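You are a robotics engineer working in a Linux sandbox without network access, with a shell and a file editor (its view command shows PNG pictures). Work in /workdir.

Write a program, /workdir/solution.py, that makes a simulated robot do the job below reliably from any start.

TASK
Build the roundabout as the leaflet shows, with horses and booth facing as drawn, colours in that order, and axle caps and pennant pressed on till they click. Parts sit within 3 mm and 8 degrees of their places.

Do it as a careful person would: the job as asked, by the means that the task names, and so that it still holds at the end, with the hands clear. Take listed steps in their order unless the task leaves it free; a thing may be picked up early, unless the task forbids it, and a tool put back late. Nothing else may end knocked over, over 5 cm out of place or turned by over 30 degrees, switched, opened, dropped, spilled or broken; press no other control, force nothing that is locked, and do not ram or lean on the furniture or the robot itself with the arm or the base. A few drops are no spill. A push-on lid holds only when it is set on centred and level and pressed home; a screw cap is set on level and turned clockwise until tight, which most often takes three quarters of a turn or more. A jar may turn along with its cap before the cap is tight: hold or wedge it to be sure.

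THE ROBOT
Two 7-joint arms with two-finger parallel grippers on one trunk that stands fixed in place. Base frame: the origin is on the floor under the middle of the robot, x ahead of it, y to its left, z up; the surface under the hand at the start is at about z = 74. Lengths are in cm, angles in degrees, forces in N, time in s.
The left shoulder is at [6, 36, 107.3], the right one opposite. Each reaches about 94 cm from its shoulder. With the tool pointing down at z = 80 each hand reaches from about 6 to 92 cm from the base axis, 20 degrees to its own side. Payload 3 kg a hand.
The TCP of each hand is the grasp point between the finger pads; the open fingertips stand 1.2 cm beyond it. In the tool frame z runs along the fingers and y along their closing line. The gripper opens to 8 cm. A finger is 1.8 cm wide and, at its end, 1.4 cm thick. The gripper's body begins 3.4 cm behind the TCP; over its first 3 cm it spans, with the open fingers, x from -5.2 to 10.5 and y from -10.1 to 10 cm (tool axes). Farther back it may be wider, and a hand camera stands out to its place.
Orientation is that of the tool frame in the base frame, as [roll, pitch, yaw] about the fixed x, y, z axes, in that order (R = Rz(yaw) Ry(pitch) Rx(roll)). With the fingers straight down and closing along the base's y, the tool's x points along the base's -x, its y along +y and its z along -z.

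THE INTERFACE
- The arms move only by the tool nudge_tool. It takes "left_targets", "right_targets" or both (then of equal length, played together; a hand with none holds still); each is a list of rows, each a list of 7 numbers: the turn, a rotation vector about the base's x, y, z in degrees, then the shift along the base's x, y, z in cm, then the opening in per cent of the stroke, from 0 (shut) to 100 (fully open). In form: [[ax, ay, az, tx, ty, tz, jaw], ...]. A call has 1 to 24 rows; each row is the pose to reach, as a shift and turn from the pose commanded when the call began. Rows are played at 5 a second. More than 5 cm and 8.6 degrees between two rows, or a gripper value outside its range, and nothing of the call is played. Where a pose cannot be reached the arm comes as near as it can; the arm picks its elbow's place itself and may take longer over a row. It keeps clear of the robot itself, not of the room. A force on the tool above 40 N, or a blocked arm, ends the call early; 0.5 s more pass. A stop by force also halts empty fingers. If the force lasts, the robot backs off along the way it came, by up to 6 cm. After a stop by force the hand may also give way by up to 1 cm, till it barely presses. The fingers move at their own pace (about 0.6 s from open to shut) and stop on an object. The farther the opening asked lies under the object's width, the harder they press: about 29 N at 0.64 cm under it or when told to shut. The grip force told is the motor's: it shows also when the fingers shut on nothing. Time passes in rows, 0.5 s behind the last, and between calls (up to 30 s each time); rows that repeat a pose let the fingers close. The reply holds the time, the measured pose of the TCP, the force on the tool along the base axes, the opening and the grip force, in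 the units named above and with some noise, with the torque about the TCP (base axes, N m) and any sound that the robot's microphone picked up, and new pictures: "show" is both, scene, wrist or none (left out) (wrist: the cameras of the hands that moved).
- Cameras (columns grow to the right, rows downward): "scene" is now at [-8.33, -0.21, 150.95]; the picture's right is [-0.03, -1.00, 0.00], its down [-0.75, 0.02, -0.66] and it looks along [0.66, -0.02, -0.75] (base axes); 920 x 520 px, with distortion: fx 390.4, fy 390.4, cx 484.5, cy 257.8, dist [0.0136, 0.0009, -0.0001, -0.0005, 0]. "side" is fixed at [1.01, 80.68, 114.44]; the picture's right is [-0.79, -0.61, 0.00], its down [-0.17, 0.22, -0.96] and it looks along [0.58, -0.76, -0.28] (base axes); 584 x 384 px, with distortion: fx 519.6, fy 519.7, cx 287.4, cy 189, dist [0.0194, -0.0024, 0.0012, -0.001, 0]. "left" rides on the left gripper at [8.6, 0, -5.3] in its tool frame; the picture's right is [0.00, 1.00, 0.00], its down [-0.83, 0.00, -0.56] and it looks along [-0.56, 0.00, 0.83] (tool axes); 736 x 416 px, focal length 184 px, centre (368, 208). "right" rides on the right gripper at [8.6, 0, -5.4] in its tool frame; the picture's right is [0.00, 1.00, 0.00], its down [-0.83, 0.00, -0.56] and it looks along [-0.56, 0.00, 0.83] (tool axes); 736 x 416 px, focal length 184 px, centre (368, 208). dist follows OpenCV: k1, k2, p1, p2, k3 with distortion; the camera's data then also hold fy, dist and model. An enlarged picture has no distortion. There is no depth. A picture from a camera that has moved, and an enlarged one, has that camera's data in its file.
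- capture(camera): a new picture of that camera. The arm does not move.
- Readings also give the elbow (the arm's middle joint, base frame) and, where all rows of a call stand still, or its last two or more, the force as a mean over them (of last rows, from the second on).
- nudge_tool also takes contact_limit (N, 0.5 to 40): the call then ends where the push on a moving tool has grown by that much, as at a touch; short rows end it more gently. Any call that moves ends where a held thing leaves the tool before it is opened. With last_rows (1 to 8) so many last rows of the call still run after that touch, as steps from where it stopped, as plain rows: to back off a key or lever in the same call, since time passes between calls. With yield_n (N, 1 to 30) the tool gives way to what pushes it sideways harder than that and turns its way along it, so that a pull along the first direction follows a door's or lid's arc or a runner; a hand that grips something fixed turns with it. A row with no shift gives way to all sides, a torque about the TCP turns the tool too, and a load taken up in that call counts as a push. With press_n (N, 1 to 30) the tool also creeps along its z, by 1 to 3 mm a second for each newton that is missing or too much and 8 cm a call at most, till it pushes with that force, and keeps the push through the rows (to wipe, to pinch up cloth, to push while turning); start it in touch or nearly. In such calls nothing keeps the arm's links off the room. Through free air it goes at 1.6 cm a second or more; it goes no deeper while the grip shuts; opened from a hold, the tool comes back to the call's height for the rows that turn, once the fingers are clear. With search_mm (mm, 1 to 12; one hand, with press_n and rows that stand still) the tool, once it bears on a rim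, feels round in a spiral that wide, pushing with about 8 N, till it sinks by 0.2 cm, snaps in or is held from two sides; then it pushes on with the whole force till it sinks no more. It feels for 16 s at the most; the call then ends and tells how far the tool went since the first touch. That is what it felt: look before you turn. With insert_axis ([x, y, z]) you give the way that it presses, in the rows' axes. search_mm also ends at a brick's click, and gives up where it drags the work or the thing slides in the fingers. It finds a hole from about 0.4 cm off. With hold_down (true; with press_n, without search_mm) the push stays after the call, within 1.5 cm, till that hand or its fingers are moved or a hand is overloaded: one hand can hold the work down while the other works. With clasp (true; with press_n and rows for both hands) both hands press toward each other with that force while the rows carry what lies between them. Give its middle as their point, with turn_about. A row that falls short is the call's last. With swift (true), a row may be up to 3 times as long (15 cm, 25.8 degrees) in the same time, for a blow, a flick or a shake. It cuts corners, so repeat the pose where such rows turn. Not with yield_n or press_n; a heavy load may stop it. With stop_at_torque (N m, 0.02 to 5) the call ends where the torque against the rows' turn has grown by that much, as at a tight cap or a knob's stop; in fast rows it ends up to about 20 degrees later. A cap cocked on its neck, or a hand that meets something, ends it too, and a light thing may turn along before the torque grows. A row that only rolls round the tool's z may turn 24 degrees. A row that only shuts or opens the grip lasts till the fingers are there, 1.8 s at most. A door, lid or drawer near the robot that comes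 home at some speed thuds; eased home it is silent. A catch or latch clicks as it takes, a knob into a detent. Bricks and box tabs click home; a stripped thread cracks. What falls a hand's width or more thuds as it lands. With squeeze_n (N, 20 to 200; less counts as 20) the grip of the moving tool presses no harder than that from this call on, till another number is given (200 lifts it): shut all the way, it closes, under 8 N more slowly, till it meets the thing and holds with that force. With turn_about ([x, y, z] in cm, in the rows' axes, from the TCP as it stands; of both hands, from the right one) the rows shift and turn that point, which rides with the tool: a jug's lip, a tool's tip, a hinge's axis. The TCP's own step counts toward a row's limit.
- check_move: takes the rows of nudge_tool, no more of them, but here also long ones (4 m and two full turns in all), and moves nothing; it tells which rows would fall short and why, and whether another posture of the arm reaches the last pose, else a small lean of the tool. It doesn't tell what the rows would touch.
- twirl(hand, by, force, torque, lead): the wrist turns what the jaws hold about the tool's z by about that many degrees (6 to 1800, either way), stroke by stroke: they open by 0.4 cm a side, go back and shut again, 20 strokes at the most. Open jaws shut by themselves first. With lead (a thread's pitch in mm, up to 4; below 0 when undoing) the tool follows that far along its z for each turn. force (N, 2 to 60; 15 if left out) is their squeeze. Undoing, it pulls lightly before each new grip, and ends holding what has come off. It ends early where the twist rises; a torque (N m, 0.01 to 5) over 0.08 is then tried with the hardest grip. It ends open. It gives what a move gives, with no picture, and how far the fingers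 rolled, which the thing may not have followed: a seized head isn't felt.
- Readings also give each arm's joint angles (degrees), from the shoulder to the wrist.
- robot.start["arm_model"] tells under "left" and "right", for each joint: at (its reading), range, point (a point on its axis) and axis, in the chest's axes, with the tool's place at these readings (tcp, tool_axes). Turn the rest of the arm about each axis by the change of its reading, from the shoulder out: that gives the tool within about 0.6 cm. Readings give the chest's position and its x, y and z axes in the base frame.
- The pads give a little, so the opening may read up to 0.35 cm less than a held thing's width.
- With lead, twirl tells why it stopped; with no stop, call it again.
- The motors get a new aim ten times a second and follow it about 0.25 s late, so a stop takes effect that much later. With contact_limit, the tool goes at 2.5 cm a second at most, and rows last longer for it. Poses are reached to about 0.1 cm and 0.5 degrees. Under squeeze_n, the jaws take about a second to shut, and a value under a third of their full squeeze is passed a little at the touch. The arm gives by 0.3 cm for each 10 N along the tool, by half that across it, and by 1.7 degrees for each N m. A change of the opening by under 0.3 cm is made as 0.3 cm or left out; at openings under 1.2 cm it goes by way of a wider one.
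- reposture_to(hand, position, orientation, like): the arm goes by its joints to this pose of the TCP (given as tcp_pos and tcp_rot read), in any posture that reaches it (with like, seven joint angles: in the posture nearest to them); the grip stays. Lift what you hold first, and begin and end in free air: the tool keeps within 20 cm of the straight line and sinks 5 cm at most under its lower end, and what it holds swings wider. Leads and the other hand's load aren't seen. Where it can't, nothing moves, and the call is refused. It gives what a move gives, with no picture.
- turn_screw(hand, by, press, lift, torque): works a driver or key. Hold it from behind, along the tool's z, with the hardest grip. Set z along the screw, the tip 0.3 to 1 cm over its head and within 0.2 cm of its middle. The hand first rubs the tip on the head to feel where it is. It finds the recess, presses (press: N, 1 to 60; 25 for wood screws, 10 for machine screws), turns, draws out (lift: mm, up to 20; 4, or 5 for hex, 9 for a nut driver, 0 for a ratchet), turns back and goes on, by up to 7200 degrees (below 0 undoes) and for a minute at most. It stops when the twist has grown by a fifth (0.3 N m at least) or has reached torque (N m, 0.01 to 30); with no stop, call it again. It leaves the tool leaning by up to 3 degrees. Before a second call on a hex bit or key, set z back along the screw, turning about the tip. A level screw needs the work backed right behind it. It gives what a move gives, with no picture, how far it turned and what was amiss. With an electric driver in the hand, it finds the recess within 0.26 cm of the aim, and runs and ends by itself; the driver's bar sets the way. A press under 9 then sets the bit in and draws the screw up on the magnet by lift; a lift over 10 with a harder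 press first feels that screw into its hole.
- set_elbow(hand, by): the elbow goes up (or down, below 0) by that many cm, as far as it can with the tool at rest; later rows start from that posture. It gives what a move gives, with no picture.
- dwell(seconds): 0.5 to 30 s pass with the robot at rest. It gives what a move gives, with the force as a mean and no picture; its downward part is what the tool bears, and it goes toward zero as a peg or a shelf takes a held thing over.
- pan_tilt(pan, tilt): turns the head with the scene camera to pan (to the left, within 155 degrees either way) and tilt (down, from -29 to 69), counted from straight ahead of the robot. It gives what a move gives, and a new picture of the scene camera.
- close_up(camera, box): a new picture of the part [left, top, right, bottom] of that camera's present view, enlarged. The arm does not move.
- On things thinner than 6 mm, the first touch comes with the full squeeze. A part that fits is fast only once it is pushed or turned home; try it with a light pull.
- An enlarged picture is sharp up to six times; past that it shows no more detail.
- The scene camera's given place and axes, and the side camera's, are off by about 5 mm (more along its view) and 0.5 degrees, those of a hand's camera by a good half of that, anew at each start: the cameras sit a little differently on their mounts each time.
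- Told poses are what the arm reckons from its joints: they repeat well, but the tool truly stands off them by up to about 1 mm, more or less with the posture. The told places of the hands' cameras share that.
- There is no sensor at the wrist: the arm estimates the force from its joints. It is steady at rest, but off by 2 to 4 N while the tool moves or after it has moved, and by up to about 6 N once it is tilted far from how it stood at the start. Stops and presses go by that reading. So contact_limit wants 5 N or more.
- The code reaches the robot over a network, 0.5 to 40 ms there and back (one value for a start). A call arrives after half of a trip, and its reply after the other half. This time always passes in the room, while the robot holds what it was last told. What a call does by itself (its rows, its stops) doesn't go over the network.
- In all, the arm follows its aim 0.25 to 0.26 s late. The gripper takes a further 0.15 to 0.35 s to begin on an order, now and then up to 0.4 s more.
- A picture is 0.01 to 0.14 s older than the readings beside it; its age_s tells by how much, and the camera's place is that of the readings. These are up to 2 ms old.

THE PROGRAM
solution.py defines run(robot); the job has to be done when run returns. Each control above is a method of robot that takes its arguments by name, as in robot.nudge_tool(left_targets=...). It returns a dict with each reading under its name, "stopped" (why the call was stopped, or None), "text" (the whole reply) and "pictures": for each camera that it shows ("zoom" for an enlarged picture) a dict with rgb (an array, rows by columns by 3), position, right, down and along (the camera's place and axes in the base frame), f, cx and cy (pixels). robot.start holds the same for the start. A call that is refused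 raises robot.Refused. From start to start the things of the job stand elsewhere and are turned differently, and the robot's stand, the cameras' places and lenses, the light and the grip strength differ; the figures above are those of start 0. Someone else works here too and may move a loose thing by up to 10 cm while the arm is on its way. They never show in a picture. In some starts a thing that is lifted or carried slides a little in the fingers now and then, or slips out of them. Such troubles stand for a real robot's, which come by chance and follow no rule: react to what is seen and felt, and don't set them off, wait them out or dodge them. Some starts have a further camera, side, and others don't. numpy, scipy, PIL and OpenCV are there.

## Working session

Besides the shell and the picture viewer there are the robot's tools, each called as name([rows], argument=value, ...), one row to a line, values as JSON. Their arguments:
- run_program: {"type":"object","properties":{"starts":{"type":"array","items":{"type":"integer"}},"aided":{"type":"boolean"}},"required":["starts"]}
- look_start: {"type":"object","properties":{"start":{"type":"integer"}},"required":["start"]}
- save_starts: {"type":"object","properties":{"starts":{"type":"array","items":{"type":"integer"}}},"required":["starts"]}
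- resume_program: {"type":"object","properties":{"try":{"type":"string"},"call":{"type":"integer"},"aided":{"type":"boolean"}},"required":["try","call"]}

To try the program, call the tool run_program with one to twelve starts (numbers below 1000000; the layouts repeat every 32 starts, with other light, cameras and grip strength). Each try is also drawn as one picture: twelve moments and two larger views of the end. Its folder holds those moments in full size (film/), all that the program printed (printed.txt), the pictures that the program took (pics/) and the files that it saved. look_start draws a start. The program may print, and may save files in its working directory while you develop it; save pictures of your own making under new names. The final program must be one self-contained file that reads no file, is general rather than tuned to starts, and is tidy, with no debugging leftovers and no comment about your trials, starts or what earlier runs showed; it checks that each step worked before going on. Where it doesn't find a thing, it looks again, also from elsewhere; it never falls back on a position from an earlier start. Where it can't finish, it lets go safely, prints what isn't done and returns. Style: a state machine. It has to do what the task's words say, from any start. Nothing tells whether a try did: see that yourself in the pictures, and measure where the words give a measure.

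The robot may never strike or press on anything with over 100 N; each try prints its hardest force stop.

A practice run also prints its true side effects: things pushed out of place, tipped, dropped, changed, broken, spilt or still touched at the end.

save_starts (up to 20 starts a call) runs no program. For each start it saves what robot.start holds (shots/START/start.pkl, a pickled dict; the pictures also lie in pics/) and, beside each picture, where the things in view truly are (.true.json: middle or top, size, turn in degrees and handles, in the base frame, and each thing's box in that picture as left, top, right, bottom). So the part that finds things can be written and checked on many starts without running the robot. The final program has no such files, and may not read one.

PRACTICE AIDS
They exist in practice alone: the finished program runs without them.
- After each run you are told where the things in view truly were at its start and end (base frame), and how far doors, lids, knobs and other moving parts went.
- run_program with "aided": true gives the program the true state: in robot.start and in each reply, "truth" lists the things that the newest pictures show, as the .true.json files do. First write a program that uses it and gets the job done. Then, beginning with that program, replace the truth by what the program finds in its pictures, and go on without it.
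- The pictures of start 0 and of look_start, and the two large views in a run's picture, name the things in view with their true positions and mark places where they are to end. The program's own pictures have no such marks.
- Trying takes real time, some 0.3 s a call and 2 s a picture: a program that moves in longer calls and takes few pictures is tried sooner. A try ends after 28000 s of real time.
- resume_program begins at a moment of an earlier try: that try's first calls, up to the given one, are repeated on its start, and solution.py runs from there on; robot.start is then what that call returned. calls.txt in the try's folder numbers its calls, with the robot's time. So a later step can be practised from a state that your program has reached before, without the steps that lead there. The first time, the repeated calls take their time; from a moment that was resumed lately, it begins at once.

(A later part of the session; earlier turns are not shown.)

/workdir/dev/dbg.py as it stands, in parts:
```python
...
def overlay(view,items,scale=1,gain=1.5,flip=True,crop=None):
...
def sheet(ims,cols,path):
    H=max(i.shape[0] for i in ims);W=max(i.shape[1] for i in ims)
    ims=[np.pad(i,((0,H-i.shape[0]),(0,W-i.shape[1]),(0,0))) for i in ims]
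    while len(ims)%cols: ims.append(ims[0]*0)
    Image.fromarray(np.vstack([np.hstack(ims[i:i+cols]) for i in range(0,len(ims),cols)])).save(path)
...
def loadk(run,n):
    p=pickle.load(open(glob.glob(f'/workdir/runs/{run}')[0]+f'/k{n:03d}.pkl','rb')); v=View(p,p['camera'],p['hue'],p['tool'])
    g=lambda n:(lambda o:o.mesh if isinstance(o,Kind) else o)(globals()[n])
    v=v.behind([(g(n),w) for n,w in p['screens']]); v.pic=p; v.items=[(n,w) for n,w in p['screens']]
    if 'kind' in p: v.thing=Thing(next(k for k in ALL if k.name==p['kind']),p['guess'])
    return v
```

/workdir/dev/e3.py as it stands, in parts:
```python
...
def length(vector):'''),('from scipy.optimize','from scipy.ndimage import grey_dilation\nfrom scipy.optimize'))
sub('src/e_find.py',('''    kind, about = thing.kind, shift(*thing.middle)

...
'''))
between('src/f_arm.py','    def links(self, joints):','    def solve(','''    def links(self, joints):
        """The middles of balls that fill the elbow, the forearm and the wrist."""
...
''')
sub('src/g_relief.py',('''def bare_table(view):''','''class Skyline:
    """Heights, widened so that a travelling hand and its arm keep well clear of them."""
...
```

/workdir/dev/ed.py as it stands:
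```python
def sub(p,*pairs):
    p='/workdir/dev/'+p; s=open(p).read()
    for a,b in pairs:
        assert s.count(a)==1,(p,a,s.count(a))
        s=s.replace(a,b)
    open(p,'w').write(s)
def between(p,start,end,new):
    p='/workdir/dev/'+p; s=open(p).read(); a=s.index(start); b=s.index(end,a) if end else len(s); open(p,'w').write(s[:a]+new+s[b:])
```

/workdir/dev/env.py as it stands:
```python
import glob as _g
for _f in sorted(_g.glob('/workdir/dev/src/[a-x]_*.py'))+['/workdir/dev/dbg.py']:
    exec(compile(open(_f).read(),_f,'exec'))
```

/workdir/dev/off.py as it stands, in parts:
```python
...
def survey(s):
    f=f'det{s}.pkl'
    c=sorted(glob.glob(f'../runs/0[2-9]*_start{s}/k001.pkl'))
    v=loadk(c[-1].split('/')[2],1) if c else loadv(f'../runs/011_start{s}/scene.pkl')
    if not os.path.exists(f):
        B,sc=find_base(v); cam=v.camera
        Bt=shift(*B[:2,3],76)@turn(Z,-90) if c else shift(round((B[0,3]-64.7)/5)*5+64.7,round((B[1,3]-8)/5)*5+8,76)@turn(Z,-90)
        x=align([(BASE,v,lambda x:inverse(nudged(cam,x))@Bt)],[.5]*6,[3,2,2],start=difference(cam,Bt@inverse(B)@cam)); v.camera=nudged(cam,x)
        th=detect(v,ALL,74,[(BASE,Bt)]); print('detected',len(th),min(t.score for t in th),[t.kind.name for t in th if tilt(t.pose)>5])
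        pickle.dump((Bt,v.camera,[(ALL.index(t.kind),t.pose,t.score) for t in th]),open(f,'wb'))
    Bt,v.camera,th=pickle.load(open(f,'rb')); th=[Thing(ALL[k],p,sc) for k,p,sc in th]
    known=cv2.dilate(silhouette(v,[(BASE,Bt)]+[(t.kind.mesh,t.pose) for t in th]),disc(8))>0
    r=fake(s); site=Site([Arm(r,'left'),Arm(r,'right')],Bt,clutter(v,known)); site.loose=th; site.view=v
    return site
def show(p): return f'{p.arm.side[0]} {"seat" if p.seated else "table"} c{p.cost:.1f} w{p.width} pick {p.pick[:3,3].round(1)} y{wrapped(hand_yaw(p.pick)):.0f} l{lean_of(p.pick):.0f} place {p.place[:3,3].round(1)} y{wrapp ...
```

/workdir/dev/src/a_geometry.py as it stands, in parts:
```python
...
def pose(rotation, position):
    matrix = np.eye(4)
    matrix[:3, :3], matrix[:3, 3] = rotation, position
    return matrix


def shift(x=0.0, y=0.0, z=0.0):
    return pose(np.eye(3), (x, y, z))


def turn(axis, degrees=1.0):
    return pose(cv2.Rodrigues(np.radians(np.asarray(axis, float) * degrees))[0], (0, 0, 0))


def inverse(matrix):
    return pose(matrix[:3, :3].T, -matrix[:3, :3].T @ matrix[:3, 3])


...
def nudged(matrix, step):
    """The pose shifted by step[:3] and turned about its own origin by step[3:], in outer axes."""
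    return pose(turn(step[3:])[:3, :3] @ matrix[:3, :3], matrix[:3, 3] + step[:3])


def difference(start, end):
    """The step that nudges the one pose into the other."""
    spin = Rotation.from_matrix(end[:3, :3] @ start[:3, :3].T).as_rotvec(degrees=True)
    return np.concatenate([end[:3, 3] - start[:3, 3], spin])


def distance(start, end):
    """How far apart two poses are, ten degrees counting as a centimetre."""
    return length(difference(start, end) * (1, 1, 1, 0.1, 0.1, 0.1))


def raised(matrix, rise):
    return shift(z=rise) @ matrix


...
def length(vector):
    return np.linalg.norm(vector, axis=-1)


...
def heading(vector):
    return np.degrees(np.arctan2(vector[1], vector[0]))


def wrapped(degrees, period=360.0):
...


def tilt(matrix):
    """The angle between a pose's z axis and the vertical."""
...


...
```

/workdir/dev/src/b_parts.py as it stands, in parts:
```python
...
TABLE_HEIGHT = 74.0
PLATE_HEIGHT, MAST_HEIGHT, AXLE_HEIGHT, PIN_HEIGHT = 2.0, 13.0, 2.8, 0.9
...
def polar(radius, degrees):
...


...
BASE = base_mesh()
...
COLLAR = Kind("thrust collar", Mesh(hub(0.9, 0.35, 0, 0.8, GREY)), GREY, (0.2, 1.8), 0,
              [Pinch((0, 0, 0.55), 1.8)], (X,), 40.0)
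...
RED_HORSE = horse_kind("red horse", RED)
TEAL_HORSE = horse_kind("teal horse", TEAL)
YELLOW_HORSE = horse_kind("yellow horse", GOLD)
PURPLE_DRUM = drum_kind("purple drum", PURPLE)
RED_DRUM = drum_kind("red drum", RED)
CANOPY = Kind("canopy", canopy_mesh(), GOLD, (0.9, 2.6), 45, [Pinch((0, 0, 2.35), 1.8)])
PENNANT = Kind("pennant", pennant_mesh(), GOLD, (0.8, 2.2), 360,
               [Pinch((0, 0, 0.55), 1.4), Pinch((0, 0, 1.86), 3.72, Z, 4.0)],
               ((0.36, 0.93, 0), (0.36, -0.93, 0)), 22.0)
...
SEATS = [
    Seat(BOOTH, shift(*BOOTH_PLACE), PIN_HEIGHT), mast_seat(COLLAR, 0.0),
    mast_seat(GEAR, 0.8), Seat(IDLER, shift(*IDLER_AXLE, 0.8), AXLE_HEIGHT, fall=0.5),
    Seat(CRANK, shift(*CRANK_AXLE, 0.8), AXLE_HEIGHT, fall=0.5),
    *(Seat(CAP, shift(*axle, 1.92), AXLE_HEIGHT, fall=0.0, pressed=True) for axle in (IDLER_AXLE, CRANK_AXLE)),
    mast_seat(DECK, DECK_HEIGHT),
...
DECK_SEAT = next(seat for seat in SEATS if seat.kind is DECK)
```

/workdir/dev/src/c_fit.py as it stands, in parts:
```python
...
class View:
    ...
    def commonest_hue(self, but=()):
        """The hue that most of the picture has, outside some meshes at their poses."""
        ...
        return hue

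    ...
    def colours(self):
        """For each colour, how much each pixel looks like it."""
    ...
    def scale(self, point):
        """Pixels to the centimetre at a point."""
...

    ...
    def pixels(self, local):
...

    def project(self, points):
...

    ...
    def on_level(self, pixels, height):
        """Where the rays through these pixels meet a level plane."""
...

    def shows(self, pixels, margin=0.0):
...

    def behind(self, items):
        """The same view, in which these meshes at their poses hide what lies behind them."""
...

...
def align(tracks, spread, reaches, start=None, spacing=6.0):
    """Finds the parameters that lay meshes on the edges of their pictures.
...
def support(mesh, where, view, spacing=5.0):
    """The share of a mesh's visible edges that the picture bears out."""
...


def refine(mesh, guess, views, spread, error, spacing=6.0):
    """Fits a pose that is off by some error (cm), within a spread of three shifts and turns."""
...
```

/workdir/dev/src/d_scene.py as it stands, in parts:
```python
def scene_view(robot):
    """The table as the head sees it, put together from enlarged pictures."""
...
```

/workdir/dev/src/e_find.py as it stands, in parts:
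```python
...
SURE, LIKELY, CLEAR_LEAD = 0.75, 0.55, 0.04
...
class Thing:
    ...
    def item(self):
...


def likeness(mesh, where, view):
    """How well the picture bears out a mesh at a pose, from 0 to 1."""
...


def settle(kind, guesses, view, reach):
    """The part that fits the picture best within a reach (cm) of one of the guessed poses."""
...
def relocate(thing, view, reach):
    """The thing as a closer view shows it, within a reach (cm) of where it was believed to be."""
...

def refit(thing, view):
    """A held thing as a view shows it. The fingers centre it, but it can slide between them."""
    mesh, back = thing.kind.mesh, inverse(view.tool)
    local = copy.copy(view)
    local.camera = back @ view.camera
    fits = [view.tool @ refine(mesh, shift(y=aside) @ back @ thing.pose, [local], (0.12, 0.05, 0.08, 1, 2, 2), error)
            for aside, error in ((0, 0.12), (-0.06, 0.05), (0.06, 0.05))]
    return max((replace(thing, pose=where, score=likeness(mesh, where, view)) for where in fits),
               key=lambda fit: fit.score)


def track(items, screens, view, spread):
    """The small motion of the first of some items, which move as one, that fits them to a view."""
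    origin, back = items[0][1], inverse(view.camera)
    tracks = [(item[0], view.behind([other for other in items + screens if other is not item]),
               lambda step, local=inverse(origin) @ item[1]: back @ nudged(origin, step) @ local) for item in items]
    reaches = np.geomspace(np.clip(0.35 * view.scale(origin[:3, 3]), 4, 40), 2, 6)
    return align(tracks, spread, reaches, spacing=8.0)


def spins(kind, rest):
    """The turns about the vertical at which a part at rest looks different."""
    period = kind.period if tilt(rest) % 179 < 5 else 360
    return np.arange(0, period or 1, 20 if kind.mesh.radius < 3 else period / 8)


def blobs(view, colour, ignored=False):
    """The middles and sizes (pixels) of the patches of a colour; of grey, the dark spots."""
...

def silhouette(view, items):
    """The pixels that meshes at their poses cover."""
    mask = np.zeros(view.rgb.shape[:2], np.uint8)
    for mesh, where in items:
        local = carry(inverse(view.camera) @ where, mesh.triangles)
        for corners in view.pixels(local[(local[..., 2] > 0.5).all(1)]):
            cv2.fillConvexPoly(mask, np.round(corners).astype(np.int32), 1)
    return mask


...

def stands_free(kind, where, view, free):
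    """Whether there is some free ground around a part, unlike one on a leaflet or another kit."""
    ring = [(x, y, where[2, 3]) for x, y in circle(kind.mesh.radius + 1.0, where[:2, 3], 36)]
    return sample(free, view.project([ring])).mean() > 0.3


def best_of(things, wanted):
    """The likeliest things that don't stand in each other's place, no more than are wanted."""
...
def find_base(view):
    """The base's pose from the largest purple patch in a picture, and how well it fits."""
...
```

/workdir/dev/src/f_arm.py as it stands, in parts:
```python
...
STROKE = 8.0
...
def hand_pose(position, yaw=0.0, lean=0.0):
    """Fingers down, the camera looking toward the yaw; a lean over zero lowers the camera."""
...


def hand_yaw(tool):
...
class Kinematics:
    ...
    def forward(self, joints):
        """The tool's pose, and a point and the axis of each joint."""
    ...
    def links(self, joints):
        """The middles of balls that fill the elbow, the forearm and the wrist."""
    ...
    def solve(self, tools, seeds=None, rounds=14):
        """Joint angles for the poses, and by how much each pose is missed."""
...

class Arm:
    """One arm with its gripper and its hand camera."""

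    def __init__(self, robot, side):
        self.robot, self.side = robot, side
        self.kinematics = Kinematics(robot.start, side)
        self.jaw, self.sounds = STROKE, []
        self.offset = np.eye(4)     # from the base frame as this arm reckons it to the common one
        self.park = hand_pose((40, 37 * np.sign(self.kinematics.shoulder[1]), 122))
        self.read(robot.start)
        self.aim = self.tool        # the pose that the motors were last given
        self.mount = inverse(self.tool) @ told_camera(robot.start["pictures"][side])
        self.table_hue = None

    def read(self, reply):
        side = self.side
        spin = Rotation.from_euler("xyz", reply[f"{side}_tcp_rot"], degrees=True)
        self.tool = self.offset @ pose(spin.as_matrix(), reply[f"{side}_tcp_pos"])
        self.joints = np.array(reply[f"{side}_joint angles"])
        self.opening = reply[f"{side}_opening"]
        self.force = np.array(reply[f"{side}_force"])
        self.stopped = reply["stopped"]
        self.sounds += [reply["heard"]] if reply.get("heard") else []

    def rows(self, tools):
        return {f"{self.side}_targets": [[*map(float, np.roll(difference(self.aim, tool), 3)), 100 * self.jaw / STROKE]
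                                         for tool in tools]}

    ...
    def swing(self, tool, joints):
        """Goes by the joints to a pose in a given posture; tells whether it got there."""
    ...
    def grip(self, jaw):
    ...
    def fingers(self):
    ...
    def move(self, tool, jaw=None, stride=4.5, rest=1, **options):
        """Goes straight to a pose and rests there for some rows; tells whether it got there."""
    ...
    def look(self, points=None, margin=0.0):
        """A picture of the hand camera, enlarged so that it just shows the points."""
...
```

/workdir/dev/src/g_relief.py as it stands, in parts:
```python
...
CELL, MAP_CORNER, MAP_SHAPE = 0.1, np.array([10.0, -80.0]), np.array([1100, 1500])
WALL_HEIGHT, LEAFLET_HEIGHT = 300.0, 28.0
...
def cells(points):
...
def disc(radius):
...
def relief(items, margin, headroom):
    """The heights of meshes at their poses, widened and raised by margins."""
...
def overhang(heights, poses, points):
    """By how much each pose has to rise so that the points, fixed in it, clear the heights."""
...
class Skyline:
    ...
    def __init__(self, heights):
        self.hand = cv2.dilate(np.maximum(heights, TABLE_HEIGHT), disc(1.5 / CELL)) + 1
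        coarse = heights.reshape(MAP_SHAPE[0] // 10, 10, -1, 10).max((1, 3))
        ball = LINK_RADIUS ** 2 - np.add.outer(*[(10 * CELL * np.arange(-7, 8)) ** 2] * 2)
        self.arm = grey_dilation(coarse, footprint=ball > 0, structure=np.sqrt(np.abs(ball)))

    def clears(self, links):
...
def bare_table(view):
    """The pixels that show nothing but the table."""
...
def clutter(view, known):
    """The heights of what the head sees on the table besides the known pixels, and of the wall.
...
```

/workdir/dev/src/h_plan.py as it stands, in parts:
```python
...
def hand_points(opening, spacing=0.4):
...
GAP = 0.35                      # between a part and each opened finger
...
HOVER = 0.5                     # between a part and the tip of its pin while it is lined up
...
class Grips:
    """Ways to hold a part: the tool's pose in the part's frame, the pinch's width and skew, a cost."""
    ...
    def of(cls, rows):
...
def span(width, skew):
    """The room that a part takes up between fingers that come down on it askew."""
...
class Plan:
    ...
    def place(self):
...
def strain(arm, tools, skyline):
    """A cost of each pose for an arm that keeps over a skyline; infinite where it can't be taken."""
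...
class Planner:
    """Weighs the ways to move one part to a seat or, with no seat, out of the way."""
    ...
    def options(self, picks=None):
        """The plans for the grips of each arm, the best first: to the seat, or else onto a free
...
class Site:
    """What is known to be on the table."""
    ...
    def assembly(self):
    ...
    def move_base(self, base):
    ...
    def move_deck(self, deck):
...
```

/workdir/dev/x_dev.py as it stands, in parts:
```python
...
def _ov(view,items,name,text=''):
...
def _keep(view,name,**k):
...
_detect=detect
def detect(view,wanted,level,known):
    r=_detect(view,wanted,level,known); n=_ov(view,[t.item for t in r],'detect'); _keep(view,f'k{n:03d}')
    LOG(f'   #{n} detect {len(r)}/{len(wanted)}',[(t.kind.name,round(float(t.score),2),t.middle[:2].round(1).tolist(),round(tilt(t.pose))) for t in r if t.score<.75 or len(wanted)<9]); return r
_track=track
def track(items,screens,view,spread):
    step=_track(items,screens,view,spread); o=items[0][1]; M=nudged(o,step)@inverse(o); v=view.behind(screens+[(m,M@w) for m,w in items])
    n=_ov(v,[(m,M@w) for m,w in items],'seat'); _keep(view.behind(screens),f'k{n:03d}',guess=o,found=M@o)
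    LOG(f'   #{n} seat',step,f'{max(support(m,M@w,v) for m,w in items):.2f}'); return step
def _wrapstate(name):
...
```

```bash
cd /workdir/dev; cat > t35.py <<'EOF'
from off import *
site=survey(int(sys.argv[1])); v=site.view
im=overlay(v,[t.item for t in site.loose],flip=False,gain=1.2); print(im.shape,[(t.kind.name,round(t.score,2)) for t in site.loose if t.score<.85])
sheet([im],1,'s1.png')
EOF
python t35.py 6
```

```text
(863, 2165, 3) [('pennant', np.float64(0.84)), ('axle cap', np.float64(0.84)), ('red horse', np.float64(0.84)), ('teal horse', np.float64(0.84)), ('yellow horse', np.float64(0.83)), ('purple drum', np.float64(0.83)), ('crank wheel', np.float64(0.82)), ('teal horse', np.float64(0.81)), ('red drum', np.float64(0.8)), ('red horse', np.float64(0.79))]
```

View /workdir/dev/s1.png

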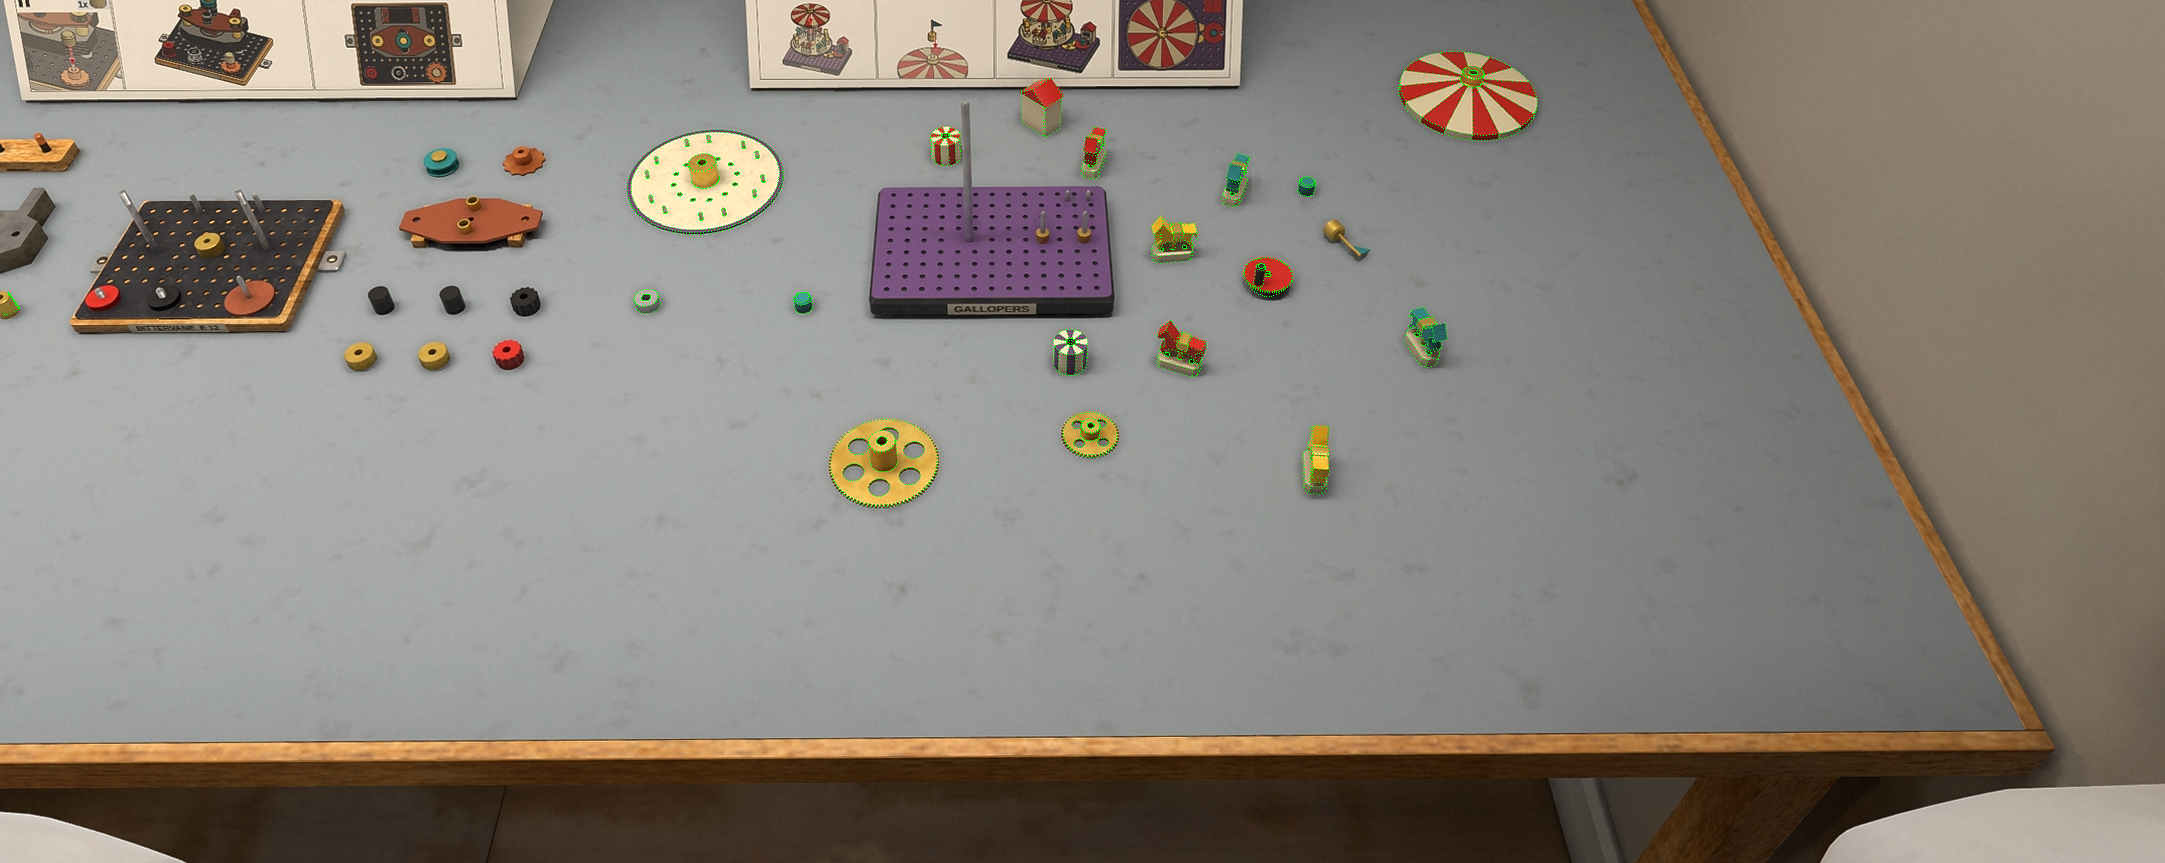

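```bash
cd /workdir/dev; cat > e4.py <<'EOF'
from ed import *
# ---- finding
between('src/e_find.py','def refit(thing, view):','def track(','''def refit(thing, view):
    """A held thing as a view shows it. The fingers centre it, but it can slide between them."""
    mesh, back = thing.kind.mesh, inverse(view.tool)
    local = copy.copy(view)
    local.camera = back @ view.camera

    def best(motions, spread, error):
        poses = [view.tool @ refine(mesh, motion @ back @ thing.pose, [local], spread, error) for motion in motions]
        return max((replace(thing, pose=where, score=likeness(mesh, where, view)) for where in poses),
                   key=lambda fit: fit.score)

    firm = best([shift(y=aside) for aside in (0, -0.06, 0.06)], (0.025, 0.05, 0.025, 0.5, 0.5, 0.7), 0.08)
    moved = length(firm.middle - thing.middle) > 0.1
    if firm.score > SURE and not moved:
        return firm
    slides = [shift(*back[:3, :3] @ (0, 0, -sink)) @ turn(Y, swing)
              for sink in (0, 0.3, 0.7) for swing in (0, -10, 10, -22, 22)]
    slid = best(slides, (0.15, 0.05, 0.15, 1.0, 6.0, 1.5), 0.25)
    return slid if slid.score > firm.score + (0 if moved else 0.06) else firm


''')
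between('src/e_find.py','def silhouette(view, items):','def stands_free(','''def silhouette(view, items, colour=None):
    """The pixels that meshes at their poses cover, or those to which they give a colour."""
    mask, back = np.zeros(view.rgb.shape[:2], np.uint8), inverse(view.camera)
    for mesh, where in sorted(items, key=lambda item: item[1][2, 3]):
        a, b, c = local = carry(back @ where, mesh.triangles).transpose(1, 0, 2)
        shown = (local[..., 2] > 0.5).all(0) & ((np.cross(b - a, c - a) * a).sum(1) < 0)
        for corners, own in zip(view.pixels(local).transpose(1, 0, 2)[shown], mesh.colours[shown]):
            cv2.fillConvexPoly(mask, np.round(corners).astype(np.int32), int(colour in (None, own)))
    return mask


def guesses_at(kind, rests, view, pixel, area, floor):
    """The poses on a floor of heights that would give such a patch of the part's colour."""
    guesses, levels = [], TABLE_HEIGHT + np.arange(0, MAST_HEIGHT, 0.1)
    for rest in rests:
        rest = shift(*-carry(rest, kind.mesh.middle) * (1, 1, 0)) @ rest
        spots = view.on_level(pixel, levels[:, None] + carry(rest, kind.mesh.middle)[2])
        for spot in spots[np.abs(floor[cells(spots)] - levels) <= 0.05]:
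            if kind.patch_size[0] <= np.sqrt(area) / view.scale(spot) <= kind.patch_size[1]:
                guesses += [shift(*spot[:2], floor[cells(spot)]) @ turn(Z, spin) @ rest for spin in spins(kind, rest)]
    return guesses


def detect(view, wanted, known):
    """The parts of the wanted kinds (a list, with repeats) that a view shows besides the known items.

    The patches of each colour are tried for upright parts, then what is left of them is tried
    again, then for lying parts, and last for parts that lie on the known ones."""
    sure, tried, done = [], [], set()
    free = cv2.erode(np.uint8(bare_table(view)), disc(1)) | silhouette(view, known)
    table = np.full(MAP_SHAPE, TABLE_HEIGHT)
    tops = np.maximum(cv2.morphologyEx(relief(known, 0.15, 0), cv2.MORPH_OPEN, disc(0.8 / CELL)), table)
    for rests, floor in ((slice(1), table), (slice(1), table), (slice(1, None), table), (slice(None), tops)):
        for kind in dict.fromkeys(wanted):
            if wanted.count(kind) == sum(thing.kind is kind for thing in sure):
                continue
            taken = silhouette(view, known, kind.colour if floor is tops else None)
            taken = cv2.dilate(taken | silhouette(view, [thing.item for thing in sure]), disc(1 + (floor is tops)))
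            for pixel, area in blobs(view, kind.colour, taken):
                guesses = guesses_at(kind, kind.rests[rests], view, pixel, area, floor)
                trial = (kind, len(guesses), rests.start, *pixel)
                if guesses and trial not in done and stands_free(kind, guesses[0], view, free):
                    done.add(trial)
                    thing = settle(kind, guesses, view, 0.7 + 0.25 * kind.mesh.radius)
                    tried += [thing] * bool(view.shows(view.project(carry(thing.pose, kind.mesh.vertices))).all())
        sure = [thing for thing in best_of(tried, wanted) if thing.score > SURE]
    return best_of(tried, wanted)


''')
sub('src/g_relief.py',('''        self.hand = cv2.dilate(np.maximum(heights, TABLE_HEIGHT), disc(1.5 / CELL)) + 1
''','''        things = np.where(heights < WALL_HEIGHT, np.maximum(heights, TABLE_HEIGHT), TABLE_HEIGHT)
        self.hand = np.maximum(cv2.dilate(things, disc(1.5 / CELL)) + 1, heights)
'''))
sub('src/f_arm.py',('''class Arm:''','''class Slipped(Exception):
    """What a hand held has left its fingers."""


class Arm:'''),
('''        self.stopped = reply["stopped"]
        self.sounds += [reply["heard"]] if reply.get("heard") else []
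''','''        self.stopped = reply["stopped"]
        self.clicked |= any(word in (reply.get("heard") or "") for word in ("snap", "click"))
        if "left the tool" in (self.stopped or ""):
            self.aim = self.tool
            raise Slipped
'''),('self.jaw, self.sounds = STROKE, []','self.jaw, self.clicked = STROKE, False'))
EOF
python e4.py
cat > src/j_job.py <<'EOF'


# ---------------------------------------------------------------------------------------------
# The job
# ---------------------------------------------------------------------------------------------

class State(Enum):
    SURVEY = auto()
    CALIBRATE = auto()
    REHEARSE = auto()
    CHOOSE = auto()
    SEARCH = auto()
    APPROACH = auto()
    GRASP = auto()
    CARRY = auto()
    FIND_MODEL = auto()
    LOWER = auto()
    PRESS = auto()
    RELEASE = auto()
    CHECK = auto()
    RECOVER = auto()
    INSPECT = auto()
    RETREAT = auto()
    DONE = auto()


TOUCH = 5.0             # N
HEADROOM = 2.0          # that a travelling hand keeps over the heights
LONGEST_HOP = 130.0     # degrees that a joint turns in one swing
DITHER = [(0, 0), (0, 0), (0.12, 0), (-0.12, 0), (0, 0.1), (0, -0.1)]   # along and across the camera's view


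def flight(arm, goal, lowest, skyline, points):
    """The lowest clear way to a pose: where to rise to, and the poses and postures to swing through."""
    kinematics = arm.kinematics
    postures = np.array([arm.joints, kinematics.solve([goal])[0][0]])
    for level in np.arange(lowest, max(lowest, 118) + 1, 2.0):
        start, end = (raised(tool, max(level - tool[2, 3], 0)) for tool in (arm.aim, goal))
        postures, misses = kinematics.solve([start, end], postures, rounds=6)
        path = np.linspace(*postures, 40)
        if (misses.max() < 0.3 and skyline.clears(kinematics.links(path)).all()
                and overhang(skyline.hand, kinematics.forward(path)[0], points).max() < -HEADROOM):
            hops = np.linspace(*postures, int(np.abs(postures[1] - postures[0]).max() / LONGEST_HOP) + 2)[1:]
            return start, list(zip([*kinematics.forward(hops)[0][:-1], end], hops))
    return None, []


def twist(thing, place):
    """By how much a thing is turned from the nearest of the ways in which it looks right in its place."""
    period = thing.kind.period
    return wrapped(heading((inverse(place) @ thing.pose)[:, 0]), period) if period else 0.0


def sits(thing, place):
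    """Whether a thing is well within the tolerance of its place."""
    return length((thing.pose - place)[:3, 3]) < 0.25 and abs(twist(thing, place)) < 7


def on_table(where):
    """The level pose of the base that is nearest to a pose."""
    return shift(*where[:2, 3], TABLE_HEIGHT + PLATE_HEIGHT) @ turn(Z, heading(where[:, 0]))


class Job:
    """The state machine: each state is a method that returns the next state."""

    def __init__(self, robot):
        self.robot = robot
        self.arms = [Arm(robot, side) for side in ("left", "right")]
        self.site = self.head = self.head_fix = self.explained = None
        self.seat = self.plan = self.held = self.origin = self.last_seen = None
        self.errands, self.barred = [], []
        self.tries = collections.Counter()
        self.given_up = False

    def run(self):
        state = State.SURVEY
        while state is not State.DONE:
            try:
                state = getattr(self, state.name.lower())()
            except Slipped:
                state = State.RECOVER
            except self.robot.Refused as refusal:
                state = State.DONE if self.exhausted("refusal", 2) else self.give_up(refusal)
        undone = [seat.kind.name for seat in SEATS if not self.site or seat not in self.site.fitted]
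        print("Not fitted: " + ", ".join(undone) if undone else "The roundabout is built.")

    def give_up(self, reason):
        print("Giving up:", reason)
        self.given_up = True
        return self.replan(None) if self.held else State.RETREAT

    def exhausted(self, what, limit):
        """Counts a try at something for the present seat; tells whether there were too many."""
        self.tries[what, self.seat] += 1
        return self.tries[what, self.seat] > limit

    # Moving

    def body(self, arm):
        """Points on a hand and on what it holds, in the tool frame."""
        points = hand_points(round(max(arm.jaw, arm.opening), 1), 1.0)
        if self.held and arm is self.plan.arm:
            points = np.concatenate([points, carry(inverse(self.plan.grip), self.held.kind.mesh.points(0.6))])
        return points

    def hovering(self, arm, tool, least=0.0):
        """The pose raised until the hand is over all that stands near."""
        return raised(tool, max(overhang(self.site.skyline(self.held).hand, [tool], self.body(arm))[0], least))

    def fly(self, arm, goal):
        """Takes a hand up, over all that is in the way, and down to a pose."""
        skyline, points = self.site.skyline(self.held), self.body(arm)
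        for lowest in (min(arm.aim[2, 3], goal[2, 3]), 106):
            start, hops = flight(arm, goal, lowest, skyline, points)
            if hops and arm.move(start, rest=0) and all(arm.swing(*hop) for hop in hops):
                return distance(arm.aim, goal) < 0.05 or arm.move(goal, stride=2.5)
        return False

    def travel(self, arm, goal):
        """Parks the other hand and brings this one to a pose, if need be by way of open space."""
        self.park([other for other in self.arms if other is not arm and goal is not arm.park])
        hub = (48, arm.park[1, 3] / 2, 100)
        return self.fly(arm, goal) or all(
            self.fly(arm, stop) for stop in (pose(arm.aim[:3, :3], hub), pose(goal[:3, :3], hub), goal))

    def park(self, arms):
        for arm in arms:
            if distance(arm.tool, arm.park) > 1:
                self.travel(arm, arm.park)

    def visit(self, point, yaws):
        """Brings a hand over a point, its camera looking toward one of the yaws; gives its arm."""
        skyline, choices = self.site.skyline(), []
        for arm in self.arms:
            tools = np.array([self.hovering(arm, hand_pose(point, yaw, lean)) for yaw in yaws for lean in (0, -25, 25)])
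            costs = (strain(arm, tools, skyline) + (tools[:, 2, 3] - point[2]) / 4 + 3 * (1 + tools[:, 2, 2])
                     + distance(arm.tool, tools[0]) / 40)
            choices += [(cost, arm, tool) for cost, tool in zip(costs, tools) if np.isfinite(cost)]
        choices.sort(key=lambda choice: choice[0])
        return next((arm for _, arm, tool in choices[:3] if self.travel(arm, tool)), None)

    # Looking

    def head_view(self):
        self.park(self.arms)
        view = scene_view(self.robot)
        view.camera = view.camera @ self.head_fix
        return view

    def look_at(self, arm, thing, margin):
        """An enlarged view of a thing, in which the fingers and all other things can hide it."""
        view = arm.look(carry(thing.pose, thing.kind.mesh.vertices), margin)
        return view.behind(self.site.items(thing) + arm.fingers)

    def sight(self, arm, thing):
        """Measures where a loose thing lies, or forgets it if it is not there; tells which."""
        seen = relocate(thing, self.look_at(arm, thing, 1.5), 1.0)
        if seen.score < LIKELY:
            self.forget(thing)
        else:
            thing.pose, thing.faced = seen.pose, seen.faced
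        return thing in self.site.loose

    def forget(self, thing):
        self.site.loose.remove(thing)
        self.last_seen = thing.middle

    def missing(self):
        """The kinds of the parts that are neither fitted nor known to lie somewhere."""
        wanted = collections.Counter(seat.kind for seat in SEATS if seat not in self.site.fitted)
        return list((wanted - collections.Counter(thing.kind for thing in self.site.loose)).elements())

    def find_parts(self, view):
        """Adds the missing parts that a view shows to what is known; they are then no longer clutter."""
        things = detect(view, self.missing(), self.site.items())
        self.site.loose += things
        self.explained |= cv2.dilate(silhouette(self.head, [thing.item for thing in things]), disc(8)) > 0
        self.site.clutter = clutter(self.head, self.explained)

    def measure_grip(self):
        """Measures how the part sits in the fingers; tells whether it has slid."""
        plan, thing = self.plan, self.held
        arm, before = plan.arm, plan.grip
        thing.pose = arm.tool @ inverse(plan.grip)
        if arm.opening < 0.4 * min(pinch.width for pinch in thing.kind.pinches):
            raise Slipped
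        seen = refit(thing, self.look_at(arm, thing, 1.0))
        if seen.score > LIKELY:
            thing.pose, plan.grip = seen.pose, inverse(seen.pose) @ arm.tool
        return distance(before, plan.grip) > 0.25

    def measure_seat(self):
        """Finds the deck, or else the base with what is on its mast, and so the plan's seat;
        tells whether they are there."""
        plan, site = self.plan, self.site
        arm, seat, frame = plan.arm, plan.seat, site.where(plan.seat)
        if seat.on_deck:
            group, spread = [site.fitted[DECK_SEAT]], (0.1, 0.1, 0.07, 1.0, 1.0, 3.0)
        else:
            group = [thing for other, thing in site.fitted.items() if other.on_mast]
            spread = (0.15, 0.15, 0.07, 0.2, 0.2, 0.7)
        items = [(BASE, site.base)] * (not seat.on_deck) + [thing.item for thing in group]
        screens = [thing.item for thing in (*site.fitted.values(), *site.loose) if thing not in group] + arm.fingers
        origin = items[0][1]
        view = arm.look([frame[:3, 3], plan.thing.middle, origin[:3, 3]], 5.5)
        step, score = track(items, screens, view, spread)
        if score < 0.3:
            return False
        plan.frame = nudged(origin, step) @ inverse(origin) @ frame
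        if seat.on_deck:
            site.move_deck(nudged(origin, step))
        else:
            site.move_base(on_table(nudged(origin, step)))
        return True

    # Choosing

    def adopt(self, plans):
        """Takes the best of the plans whose poses have not been found out of reach."""
        def allowed(plan):
            return not any(arm is plan.arm and min(distance(tool, plan.pick), distance(tool, plan.place)) < 2.5
                           for arm, tool in self.barred)

        plan = next(filter(allowed, sorted(plans, key=lambda plan: plan.cost)), None)
        self.plan = plan or self.plan
        return bool(plan)

    def replan(self, seat):
        """Finds a new way to a seat or a free spot for the held part; else it goes back where it lay."""
        plan = self.plan
        picks = {plan.arm: Grips.of([(plan.grip, plan.width, 0.0, 0.0)])}
        if not self.adopt(Planner(self.site, plan.thing, seat).options(picks)):
            self.plan = replace(plan, frame=None, stance=self.origin @ inverse(plan.grip))
        return State.CARRY

    def blockers(self, thing, seat):
        """One or two neighbours without which a hand could take a thing."""
        site = copy.copy(self.site)
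        near = sorted((other for other in site.loose if other is not thing),
                      key=lambda other: length(other.middle - thing.middle) - other.kind.mesh.radius)[:4]
        for group in [*itertools.combinations(near, 1), *itertools.combinations(near, 2)]:
            site.loose = [other for other in self.site.loose if other not in group]
            if Planner(site, thing, seat).options():
                return list(group)
        return []

    # States

    def survey(self):
        """Finds the base with the head camera."""
        if self.exhausted("survey", 4):
            return self.give_up("the cameras don't find the base")
        for arm in self.arms:
            arm.move(raised(arm.tool, max(108 - arm.tool[2, 3], 0)), rest=0)
            arm.move(arm.park)
        self.head = scene_view(self.robot)
        base, score = find_base(self.head)
        if score < 0.5:
            return State.SURVEY
        self.explained = cv2.dilate(silhouette(self.head, [(BASE, base)]), disc(8)) > 0
        self.head_fix = inverse(base) @ self.head.camera
        self.site = Site(self.arms, on_table(base), clutter(self.head, self.explained))
        return State.CALIBRATE

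    def calibrate(self):
        """Finds how the three cameras sit from their views of the base, then finds the parts."""
        site, bases = self.site, []
        middle, plate = carry(site.base, BASE.middle * (1, 1, 0)), carry(site.base, BASE.vertices * (1, 1, 0))
        for arm in self.arms:
            views, bearing = [], arm.kinematics.bearing(middle)
            over = middle + (*polar(-8, bearing), 17 + self.tries["survey", None])
            for yaw, lean in ((-75, 0), (0, 18), (75, 0), (0, -18)):
                self.travel(arm, hand_pose(over, bearing + yaw, lean))
                views.append(arm.look(plate, 0.5))
            arm.table_hue = np.median([view.commonest_hue([(BASE, site.base)]) for view in views], axis=0)
            for view in views:
                view.table_hue = arm.table_hue
            found = calibrate(views, site.base)
            if not found:
                self.park(self.arms)
                return State.SURVEY
            arm.mount = arm.mount @ nudged(np.eye(4), found[0])
            bases.append(found[1])
        site.base = on_table(np.mean(bases, axis=0))
        for arm, base in zip(self.arms, bases):
            arm.offset = shift(*(site.base - base)[:3, 3])
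            arm.tool, arm.aim = arm.offset @ arm.tool, arm.offset @ arm.aim
        told = self.head.camera
        step = align([(BASE, self.head, lambda step: inverse(nudged(told, step)) @ site.base)], [0.5] * 6,
                     (3, 2, 2), difference(told, site.base @ self.head_fix))
        self.head.camera = nudged(told, step)
        self.head_fix = inverse(told) @ self.head.camera
        self.find_parts(self.head)
        return State.REHEARSE

    def rehearse(self):
        """Finds the parts that the growing model would shut in, to move them out beforehand."""
        future = copy.copy(self.site)
        future.loose, future.fitted = list(future.loose), dict(future.fitted)
        for seat in SEATS:
            things = [thing for thing in future.loose if thing.kind is seat.kind]
            if things:
                plans = [plan for thing in things for plan in Planner(future, thing, seat).options()[:1]]
                future.loose.remove(min(plans, key=lambda plan: plan.cost).thing if plans else things[0])
                self.errands += [] if plans else things[:1]
            future.fitted[seat] = Thing(seat.kind, future.where(seat))
        return State.CHOOSE

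    def choose(self):
        """Picks the next part to move and a plan for it."""
        self.errands = [thing for thing in self.errands if thing in self.site.loose]
        self.seat = next((seat for seat in SEATS if seat not in self.site.fitted), None)
        if self.given_up or not self.seat:
            return State.RETREAT if self.given_up else State.INSPECT
        if self.exhausted("choose", 40):
            return self.give_up(f"the {self.seat.kind.name} would not go on")
        seat = None if self.errands else self.seat
        things = self.errands[:1] or [thing for thing in self.site.loose if thing.kind is seat.kind]
        if not things:
            return State.SEARCH
        if self.adopt([plan for thing in things for plan in Planner(self.site, thing, seat).options()]):
            return State.APPROACH
        blockers = [] if self.exhausted("clear the way", 5) else self.blockers(things[0], seat)
        if blockers or self.errands:
            self.errands = blockers + self.errands if blockers else self.errands[1:]
        elif self.barred:
            self.barred = []
        elif self.exhausted("second look", 3):
            return self.give_up(f"no hand can take the {self.seat.kind.name}")
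        else:
            arm = self.visit(things[0].middle, np.array([0, 120, 240]) + 40 * self.tries["second look", seat])
            if not arm or not self.sight(arm, things[0]):
                return State.SEARCH
        return State.CHOOSE

    def search(self):
        """Looks for the missing parts: with the head, and in between with a hand from close by,
        where a part was last seen and round the model."""
        if self.exhausted("search", 18):
            return self.give_up(f"the {self.seat.kind.name} is nowhere to be seen")
        count = self.tries["search", self.seat]
        if count % 6 == 1:
            view = self.head_view()
            bare = bare_table(view)
            self.site.loose = [thing for thing in self.site.loose if thing.kind is COLLAR
                               or bare[silhouette(view, [thing.item]) > 0].sum() <= 0.6 * silhouette(view, [thing.item]).sum()]
        else:
            centre = self.site.base[:3, 3] if self.last_seen is None or count % 2 else self.last_seen
            yaw = 137.5 * count
            point = np.array([*centre[:2] + polar(1.5 * count // 2, yaw + 180), TABLE_HEIGHT])
            arm = self.visit(point + (0, 0, 16), (yaw - 40, yaw, yaw + 40))
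            if not arm:
                return State.SEARCH
            arm.grip(STROKE)
            view = arm.look([point], 10.0)
        self.find_parts(view)
        return State.CHOOSE

    def approach(self):
        """Hovers over the part and measures where it lies."""
        plan = self.plan
        arm, thing = plan.arm, plan.thing
        arm.jaw = min(plan.width + 3.5, STROKE)
        if not self.travel(arm, self.hovering(arm, plan.pick, 2.0)) or not arm.reaches(plan.pick):
            self.barred.append((arm, plan.pick))
            return State.CHOOSE
        if not self.sight(arm, thing):
            return State.SEARCH
        if not thing.faced:
            thing.faced = True
            other = self.visit(thing.middle, hand_yaw(plan.pick) + np.array([-90, 90]))
            return State.CHOOSE if not other or self.sight(other, thing) else State.SEARCH
        plans = Planner(self.site, thing, plan.seat).options()
        for other in plans:
            other.cost -= 2.0 * (other.arm is arm and distance(other.pick, plan.pick) < 1.2)
        if not self.adopt(plans):
            return State.CHOOSE
        if self.plan.arm is arm and distance(self.plan.pick, plan.pick) < 1.5:
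            return State.GRASP
        return State.CHOOSE if self.exhausted("approach", 10) else State.APPROACH

    def grasp(self):
        """Goes down round the part, shuts the fingers and lifts it."""
        plan = self.plan
        arm, thing, pick = plan.arm, plan.thing, plan.pick
        above, wide = raised(pick, arm.tool[2, 3] - pick[2, 3]), span(plan.width, plan.skew) + 2 * GAP
        arm.move(above, jaw=wide, rest=4)
        arm.move(pick, stride=0.5, contact_limit=TOUCH)
        if arm.tool[2, 3] - pick[2, 3] < 0.2:
            if arm.stopped:
                arm.move(raised(arm.tool, 0.08))
            arm.grip(0)
        if arm.jaw or not -0.45 < arm.opening - plan.width < 0.25:
            arm.grip(wide)
            arm.move(above)
            self.barred += [(arm, pick)] * self.exhausted("grasp", 1)
            return State.CHOOSE
        gripped = inverse(plan.grip)
        gripped[(0, 2), 3] = (inverse(arm.tool) @ pick @ gripped)[(0, 2), 3]
        self.held, self.origin, plan.grip = thing, arm.tool, inverse(gripped)
        arm.move(above, stride=1.5)
        return State.CARRY

    def carry(self):
        """Brings the part over its place and lines it up."""
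        plan = self.plan
        arm = plan.arm
        if self.exhausted("carry", 60):
            return State.RELEASE if self.given_up else self.give_up(f"the {plan.thing.kind.name} can't be put down")
        if self.measure_grip():
            return self.replan(plan.seat)
        over = plan.over
        if distance(arm.tool, over) > 1 and not (self.travel(arm, over) and arm.reaches(plan.place)):
            self.barred.append((arm, plan.place))
            return self.replan(plan.seat)
        for _ in range(3):
            if self.measure_grip():
                return self.replan(plan.seat)
            if plan.seated and not self.measure_seat():
                return State.FIND_MODEL
            over, before = plan.over, arm.tool
            arm.move(over, rest=2)
            if distance(before, over) < 0.15:
                break
        return State.LOWER

    def find_model(self):
        """The model is not where it was: finds it again with the head."""
        if self.exhausted("find model", 3):
            return self.give_up("the model is not in sight")
        base, score = find_base(self.head_view().behind(self.site.assembly()[1:]))
        if score > 0.4:
            self.site.move_base(on_table(base))
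        return self.replan(self.plan.seat)

    def miss(self):
        """The part did not go on its pin: it is lined up anew, or set down to be taken afresh."""
        self.tries["thread", self.plan.seat] += 1
        return State.CARRY if self.tries["thread", self.plan.seat] % len(DITHER) else self.replan(None)

    def lower(self):
        """Lowers the part until it is in its place or meets something."""
        plan = self.plan
        arm, seat, above = plan.arm, plan.seat, plan.arm.aim
        drop = above[2, 3] - plan.place[2, 3]
        if not plan.seated:
            arm.move(raised(above, -drop), stride=0.25, contact_limit=TOUCH)
            return State.RELEASE
        threaded = min(drop, HOVER + 0.8)
        aside = turn(Z, hand_yaw(above))[:2, :2] @ DITHER[self.tries["thread", seat] % len(DITHER)]
        if aside.any():
            arm.move(shift(*aside) @ above)
        arm.clicked = False
        arm.move(shift(*aside, -threaded) @ above, stride=0.15, contact_limit=TOUCH)
        if above[2, 3] - arm.tool[2, 3] < min(threaded - 0.25, HOVER + 0.35):
            arm.move(above)
            return self.miss()
        if seat.pressed:
            return State.PRESS
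        for _ in range(3):
            if arm.tool[2, 3] - plan.place[2, 3] > 0.1:
                arm.move(raised(arm.aim, plan.place[2, 3] - arm.aim[2, 3]), stride=0.45, contact_limit=TOUCH + 1)
            if arm.tool[2, 3] - (plan.frame @ plan.grip)[2, 3] < seat.fall:
                break
        return State.RELEASE

    def press(self):
        """Pushes a cap or the pennant on till it clicks."""
        arm = self.plan.arm
        for force in (16, 24, 30):
            if not arm.clicked:
                arm.move(arm.aim, rest=12, press_n=force, insert_axis=[0, 0, -1])
        if arm.clicked:
            return State.RELEASE
        arm.move(self.plan.over, stride=0.5)
        return self.miss()

    def release(self):
        """Lets go and rises."""
        plan = self.plan
        arm = plan.arm
        if arm.stopped:
            arm.move(raised(arm.tool, 0.05))
        self.held.pose = arm.tool @ inverse(plan.grip)
        self.held = None
        arm.grip(plan.width + 2 * GAP)
        arm.move(self.hovering(arm, arm.aim, 2.0), stride=1.0)
        arm.grip(min(plan.width + 3.5, STROKE))
        return State.CHECK

    def check(self):
        """Sees where the part has come to rest."""
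        plan, site = self.plan, self.site
        thing = plan.thing
        self.errands = [other for other in self.errands if other is not thing]
        if plan.seated:
            thing.pose = shift(*thing.pose[:2, 3], plan.frame[2, 3]) @ turn(Z, heading(thing.pose[:, 0]))
        elif tilt(thing.pose) < thing.kind.stands + 5:
            thing.pose = shift(*thing.pose[:2, 3], TABLE_HEIGHT) @ turn(Z, heading(thing.pose[:, 0]))
        if (self.sight(plan.arm, thing) and plan.seated and sits(thing, plan.frame)
                and (plan.arm.clicked or not plan.seat.pressed)):
            site.loose.remove(thing)
            thing.pose = site.where(plan.seat) @ turn(Z, twist(thing, plan.frame))
            site.fitted[plan.seat] = thing
            self.barred = []
        return State.CHOOSE

    def recover(self):
        """The part has left the fingers: it may have fallen into its place, else it has to be found."""
        plan, thing = self.plan, self.held
        if not thing:
            return State.CHOOSE
        print(f"The {thing.kind.name} slipped out of the fingers.")
        if distance(raised(plan.arm.tool, plan.place[2, 3] - plan.arm.tool[2, 3]), plan.place) < 0.5:
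            return State.RELEASE
        thing.pose, self.held = plan.arm.tool @ inverse(plan.grip), None
        self.forget(thing)
        return State.SEARCH

    def inspect(self):
        """Looks the finished model over."""
        return State.RETREAT

    def retreat(self):
        """Parks both hands."""
        if self.site:
            self.park(self.arms)
        return State.DONE


def run(robot):
    Job(robot).run()
EOF
cat > e5.py <<'EOF'
from ed import *
between('src/e_find.py','def track(items','def spins(','''def track(items, screens, view, spread):
    """The small motion of the first of some items, which move as one, that fits them to a view,
    and how well the clearest of them then fits."""
    origin, back = items[0][1], inverse(view.camera)
    tracks = [(item[0], view.behind([other for other in items + screens if other is not item]),
               lambda step, local=inverse(origin) @ item[1]: back @ nudged(origin, step) @ local) for item in items]
    reaches = np.geomspace(np.clip(0.35 * view.scale(origin[:3, 3]), 4, 40), 2, 6)
    step = align(tracks, spread, reaches, spacing=8.0)
    return step, max(support(mesh, view.camera @ place(step), own) for mesh, own, place in tracks)


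''')
sub('x_dev.py',('''def detect(view,wanted,level,known):
    r=_detect(view,wanted,level,known); n=_ov(view,[t.item for t in r],'detect'); _keep(view,f'k{n:03d}')''','''def detect(view,wanted,known):
    r=_detect(view,wanted,known); n=_ov(view,[t.item for t in r],'detect'); _keep(view.behind(known),f'k{n:03d}',wanted=[k.name for k in wanted])'''),
('step=_track(items,screens,view,spread);','step,sc=_track(items,screens,view,spread);'),
("f'{max(support(m,M@w,v) for m,w in items):.2f}'); return step","f'{sc:.2f}'); return step,sc"),
('c{p.cost:.1f} w{p.width}','c{p.cost:.1f} w{p.width}{" SKEW%d"%p.skew if p.skew else ""}'))
sub('off.py',('detect(v,ALL,74,[(BASE,Bt)])','detect(v,ALL,[(BASE,Bt)])'),("    if not os.path.exists(f):","    v.screens=[]\n    if not os.path.exists(f):"))
EOF
python e5.py; rm det*.pkl; cat > t36.py <<'EOF'
from off import *
for s in (1,2,3,4,5,6,7,20):
    t=time.time(); site=survey(s); print(s,f'{time.time()-t:.1f}s',[(t.kind.name,t.middle.round(1),round(t.score,2)) for t in site.loose if t.kind is PENNANT])
v=loadk('021_start1',58); site=survey(1)
known=[(BASE,site.base)]+[t.item for t in site.loose if t.kind in (YELLOW_HORSE,TEAL_HORSE,RED_DRUM,PURPLE_DRUM,CANOPY,PENNANT)]+[(s.kind.mesh,site.base@s.pose) for s in SEATS[:9]]
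t=time.time(); r=detect(v,[RED_HORSE],known); print([(x.score,x.middle,tilt(x.pose)) for x in r],time.time()-t)
EOF
python t36.py
```

```text
detected 18 0.7688383478375205 []
1 10.6s [('pennant', array([66.3, -9.3, 75.9]), np.float64(0.77))]
detected 18 0.7459682598248085 ['pennant']
2 17.3s [('pennant', array([81.9, -2.3, 74.5]), np.float64(0.75))]
detected 18 0.7696979768855395 ['pennant']
3 10.6s [('pennant', array([ 58.1, -11.4,  74.5]), np.float64(0.79))]
detected 18 0.7162928909389463 ['pennant']
4 10.0s [('pennant', array([ 87.5, -20.9,  74.5]), np.float64(0.72))]
detected 18 0.7994088645384103 ['pennant']
5 13.8s [('pennant', array([ 75.3, -29.5,  74.5]), np.float64(0.8))]
detected 18 0.7890745206040066 ['pennant']
6 13.3s [('pennant', array([ 71. , -26. ,  74.5]), np.float64(0.84))]
detected 18 0.7598565126492359 ['pennant']
7 10.8s [('pennant', array([53.6,  9. , 74.5]), np.float64(0.76))]
detected 18 0.7930463130123526 ['pennant']
20 11.6s [('pennant', array([84.5,  6.3, 74.5]), np.float64(0.79))]
[(np.float64(0.7776170572960636), array([49.039, -8.882, 75.615]), np.float64(86.71871123107371))] 2.1351451873779297
```

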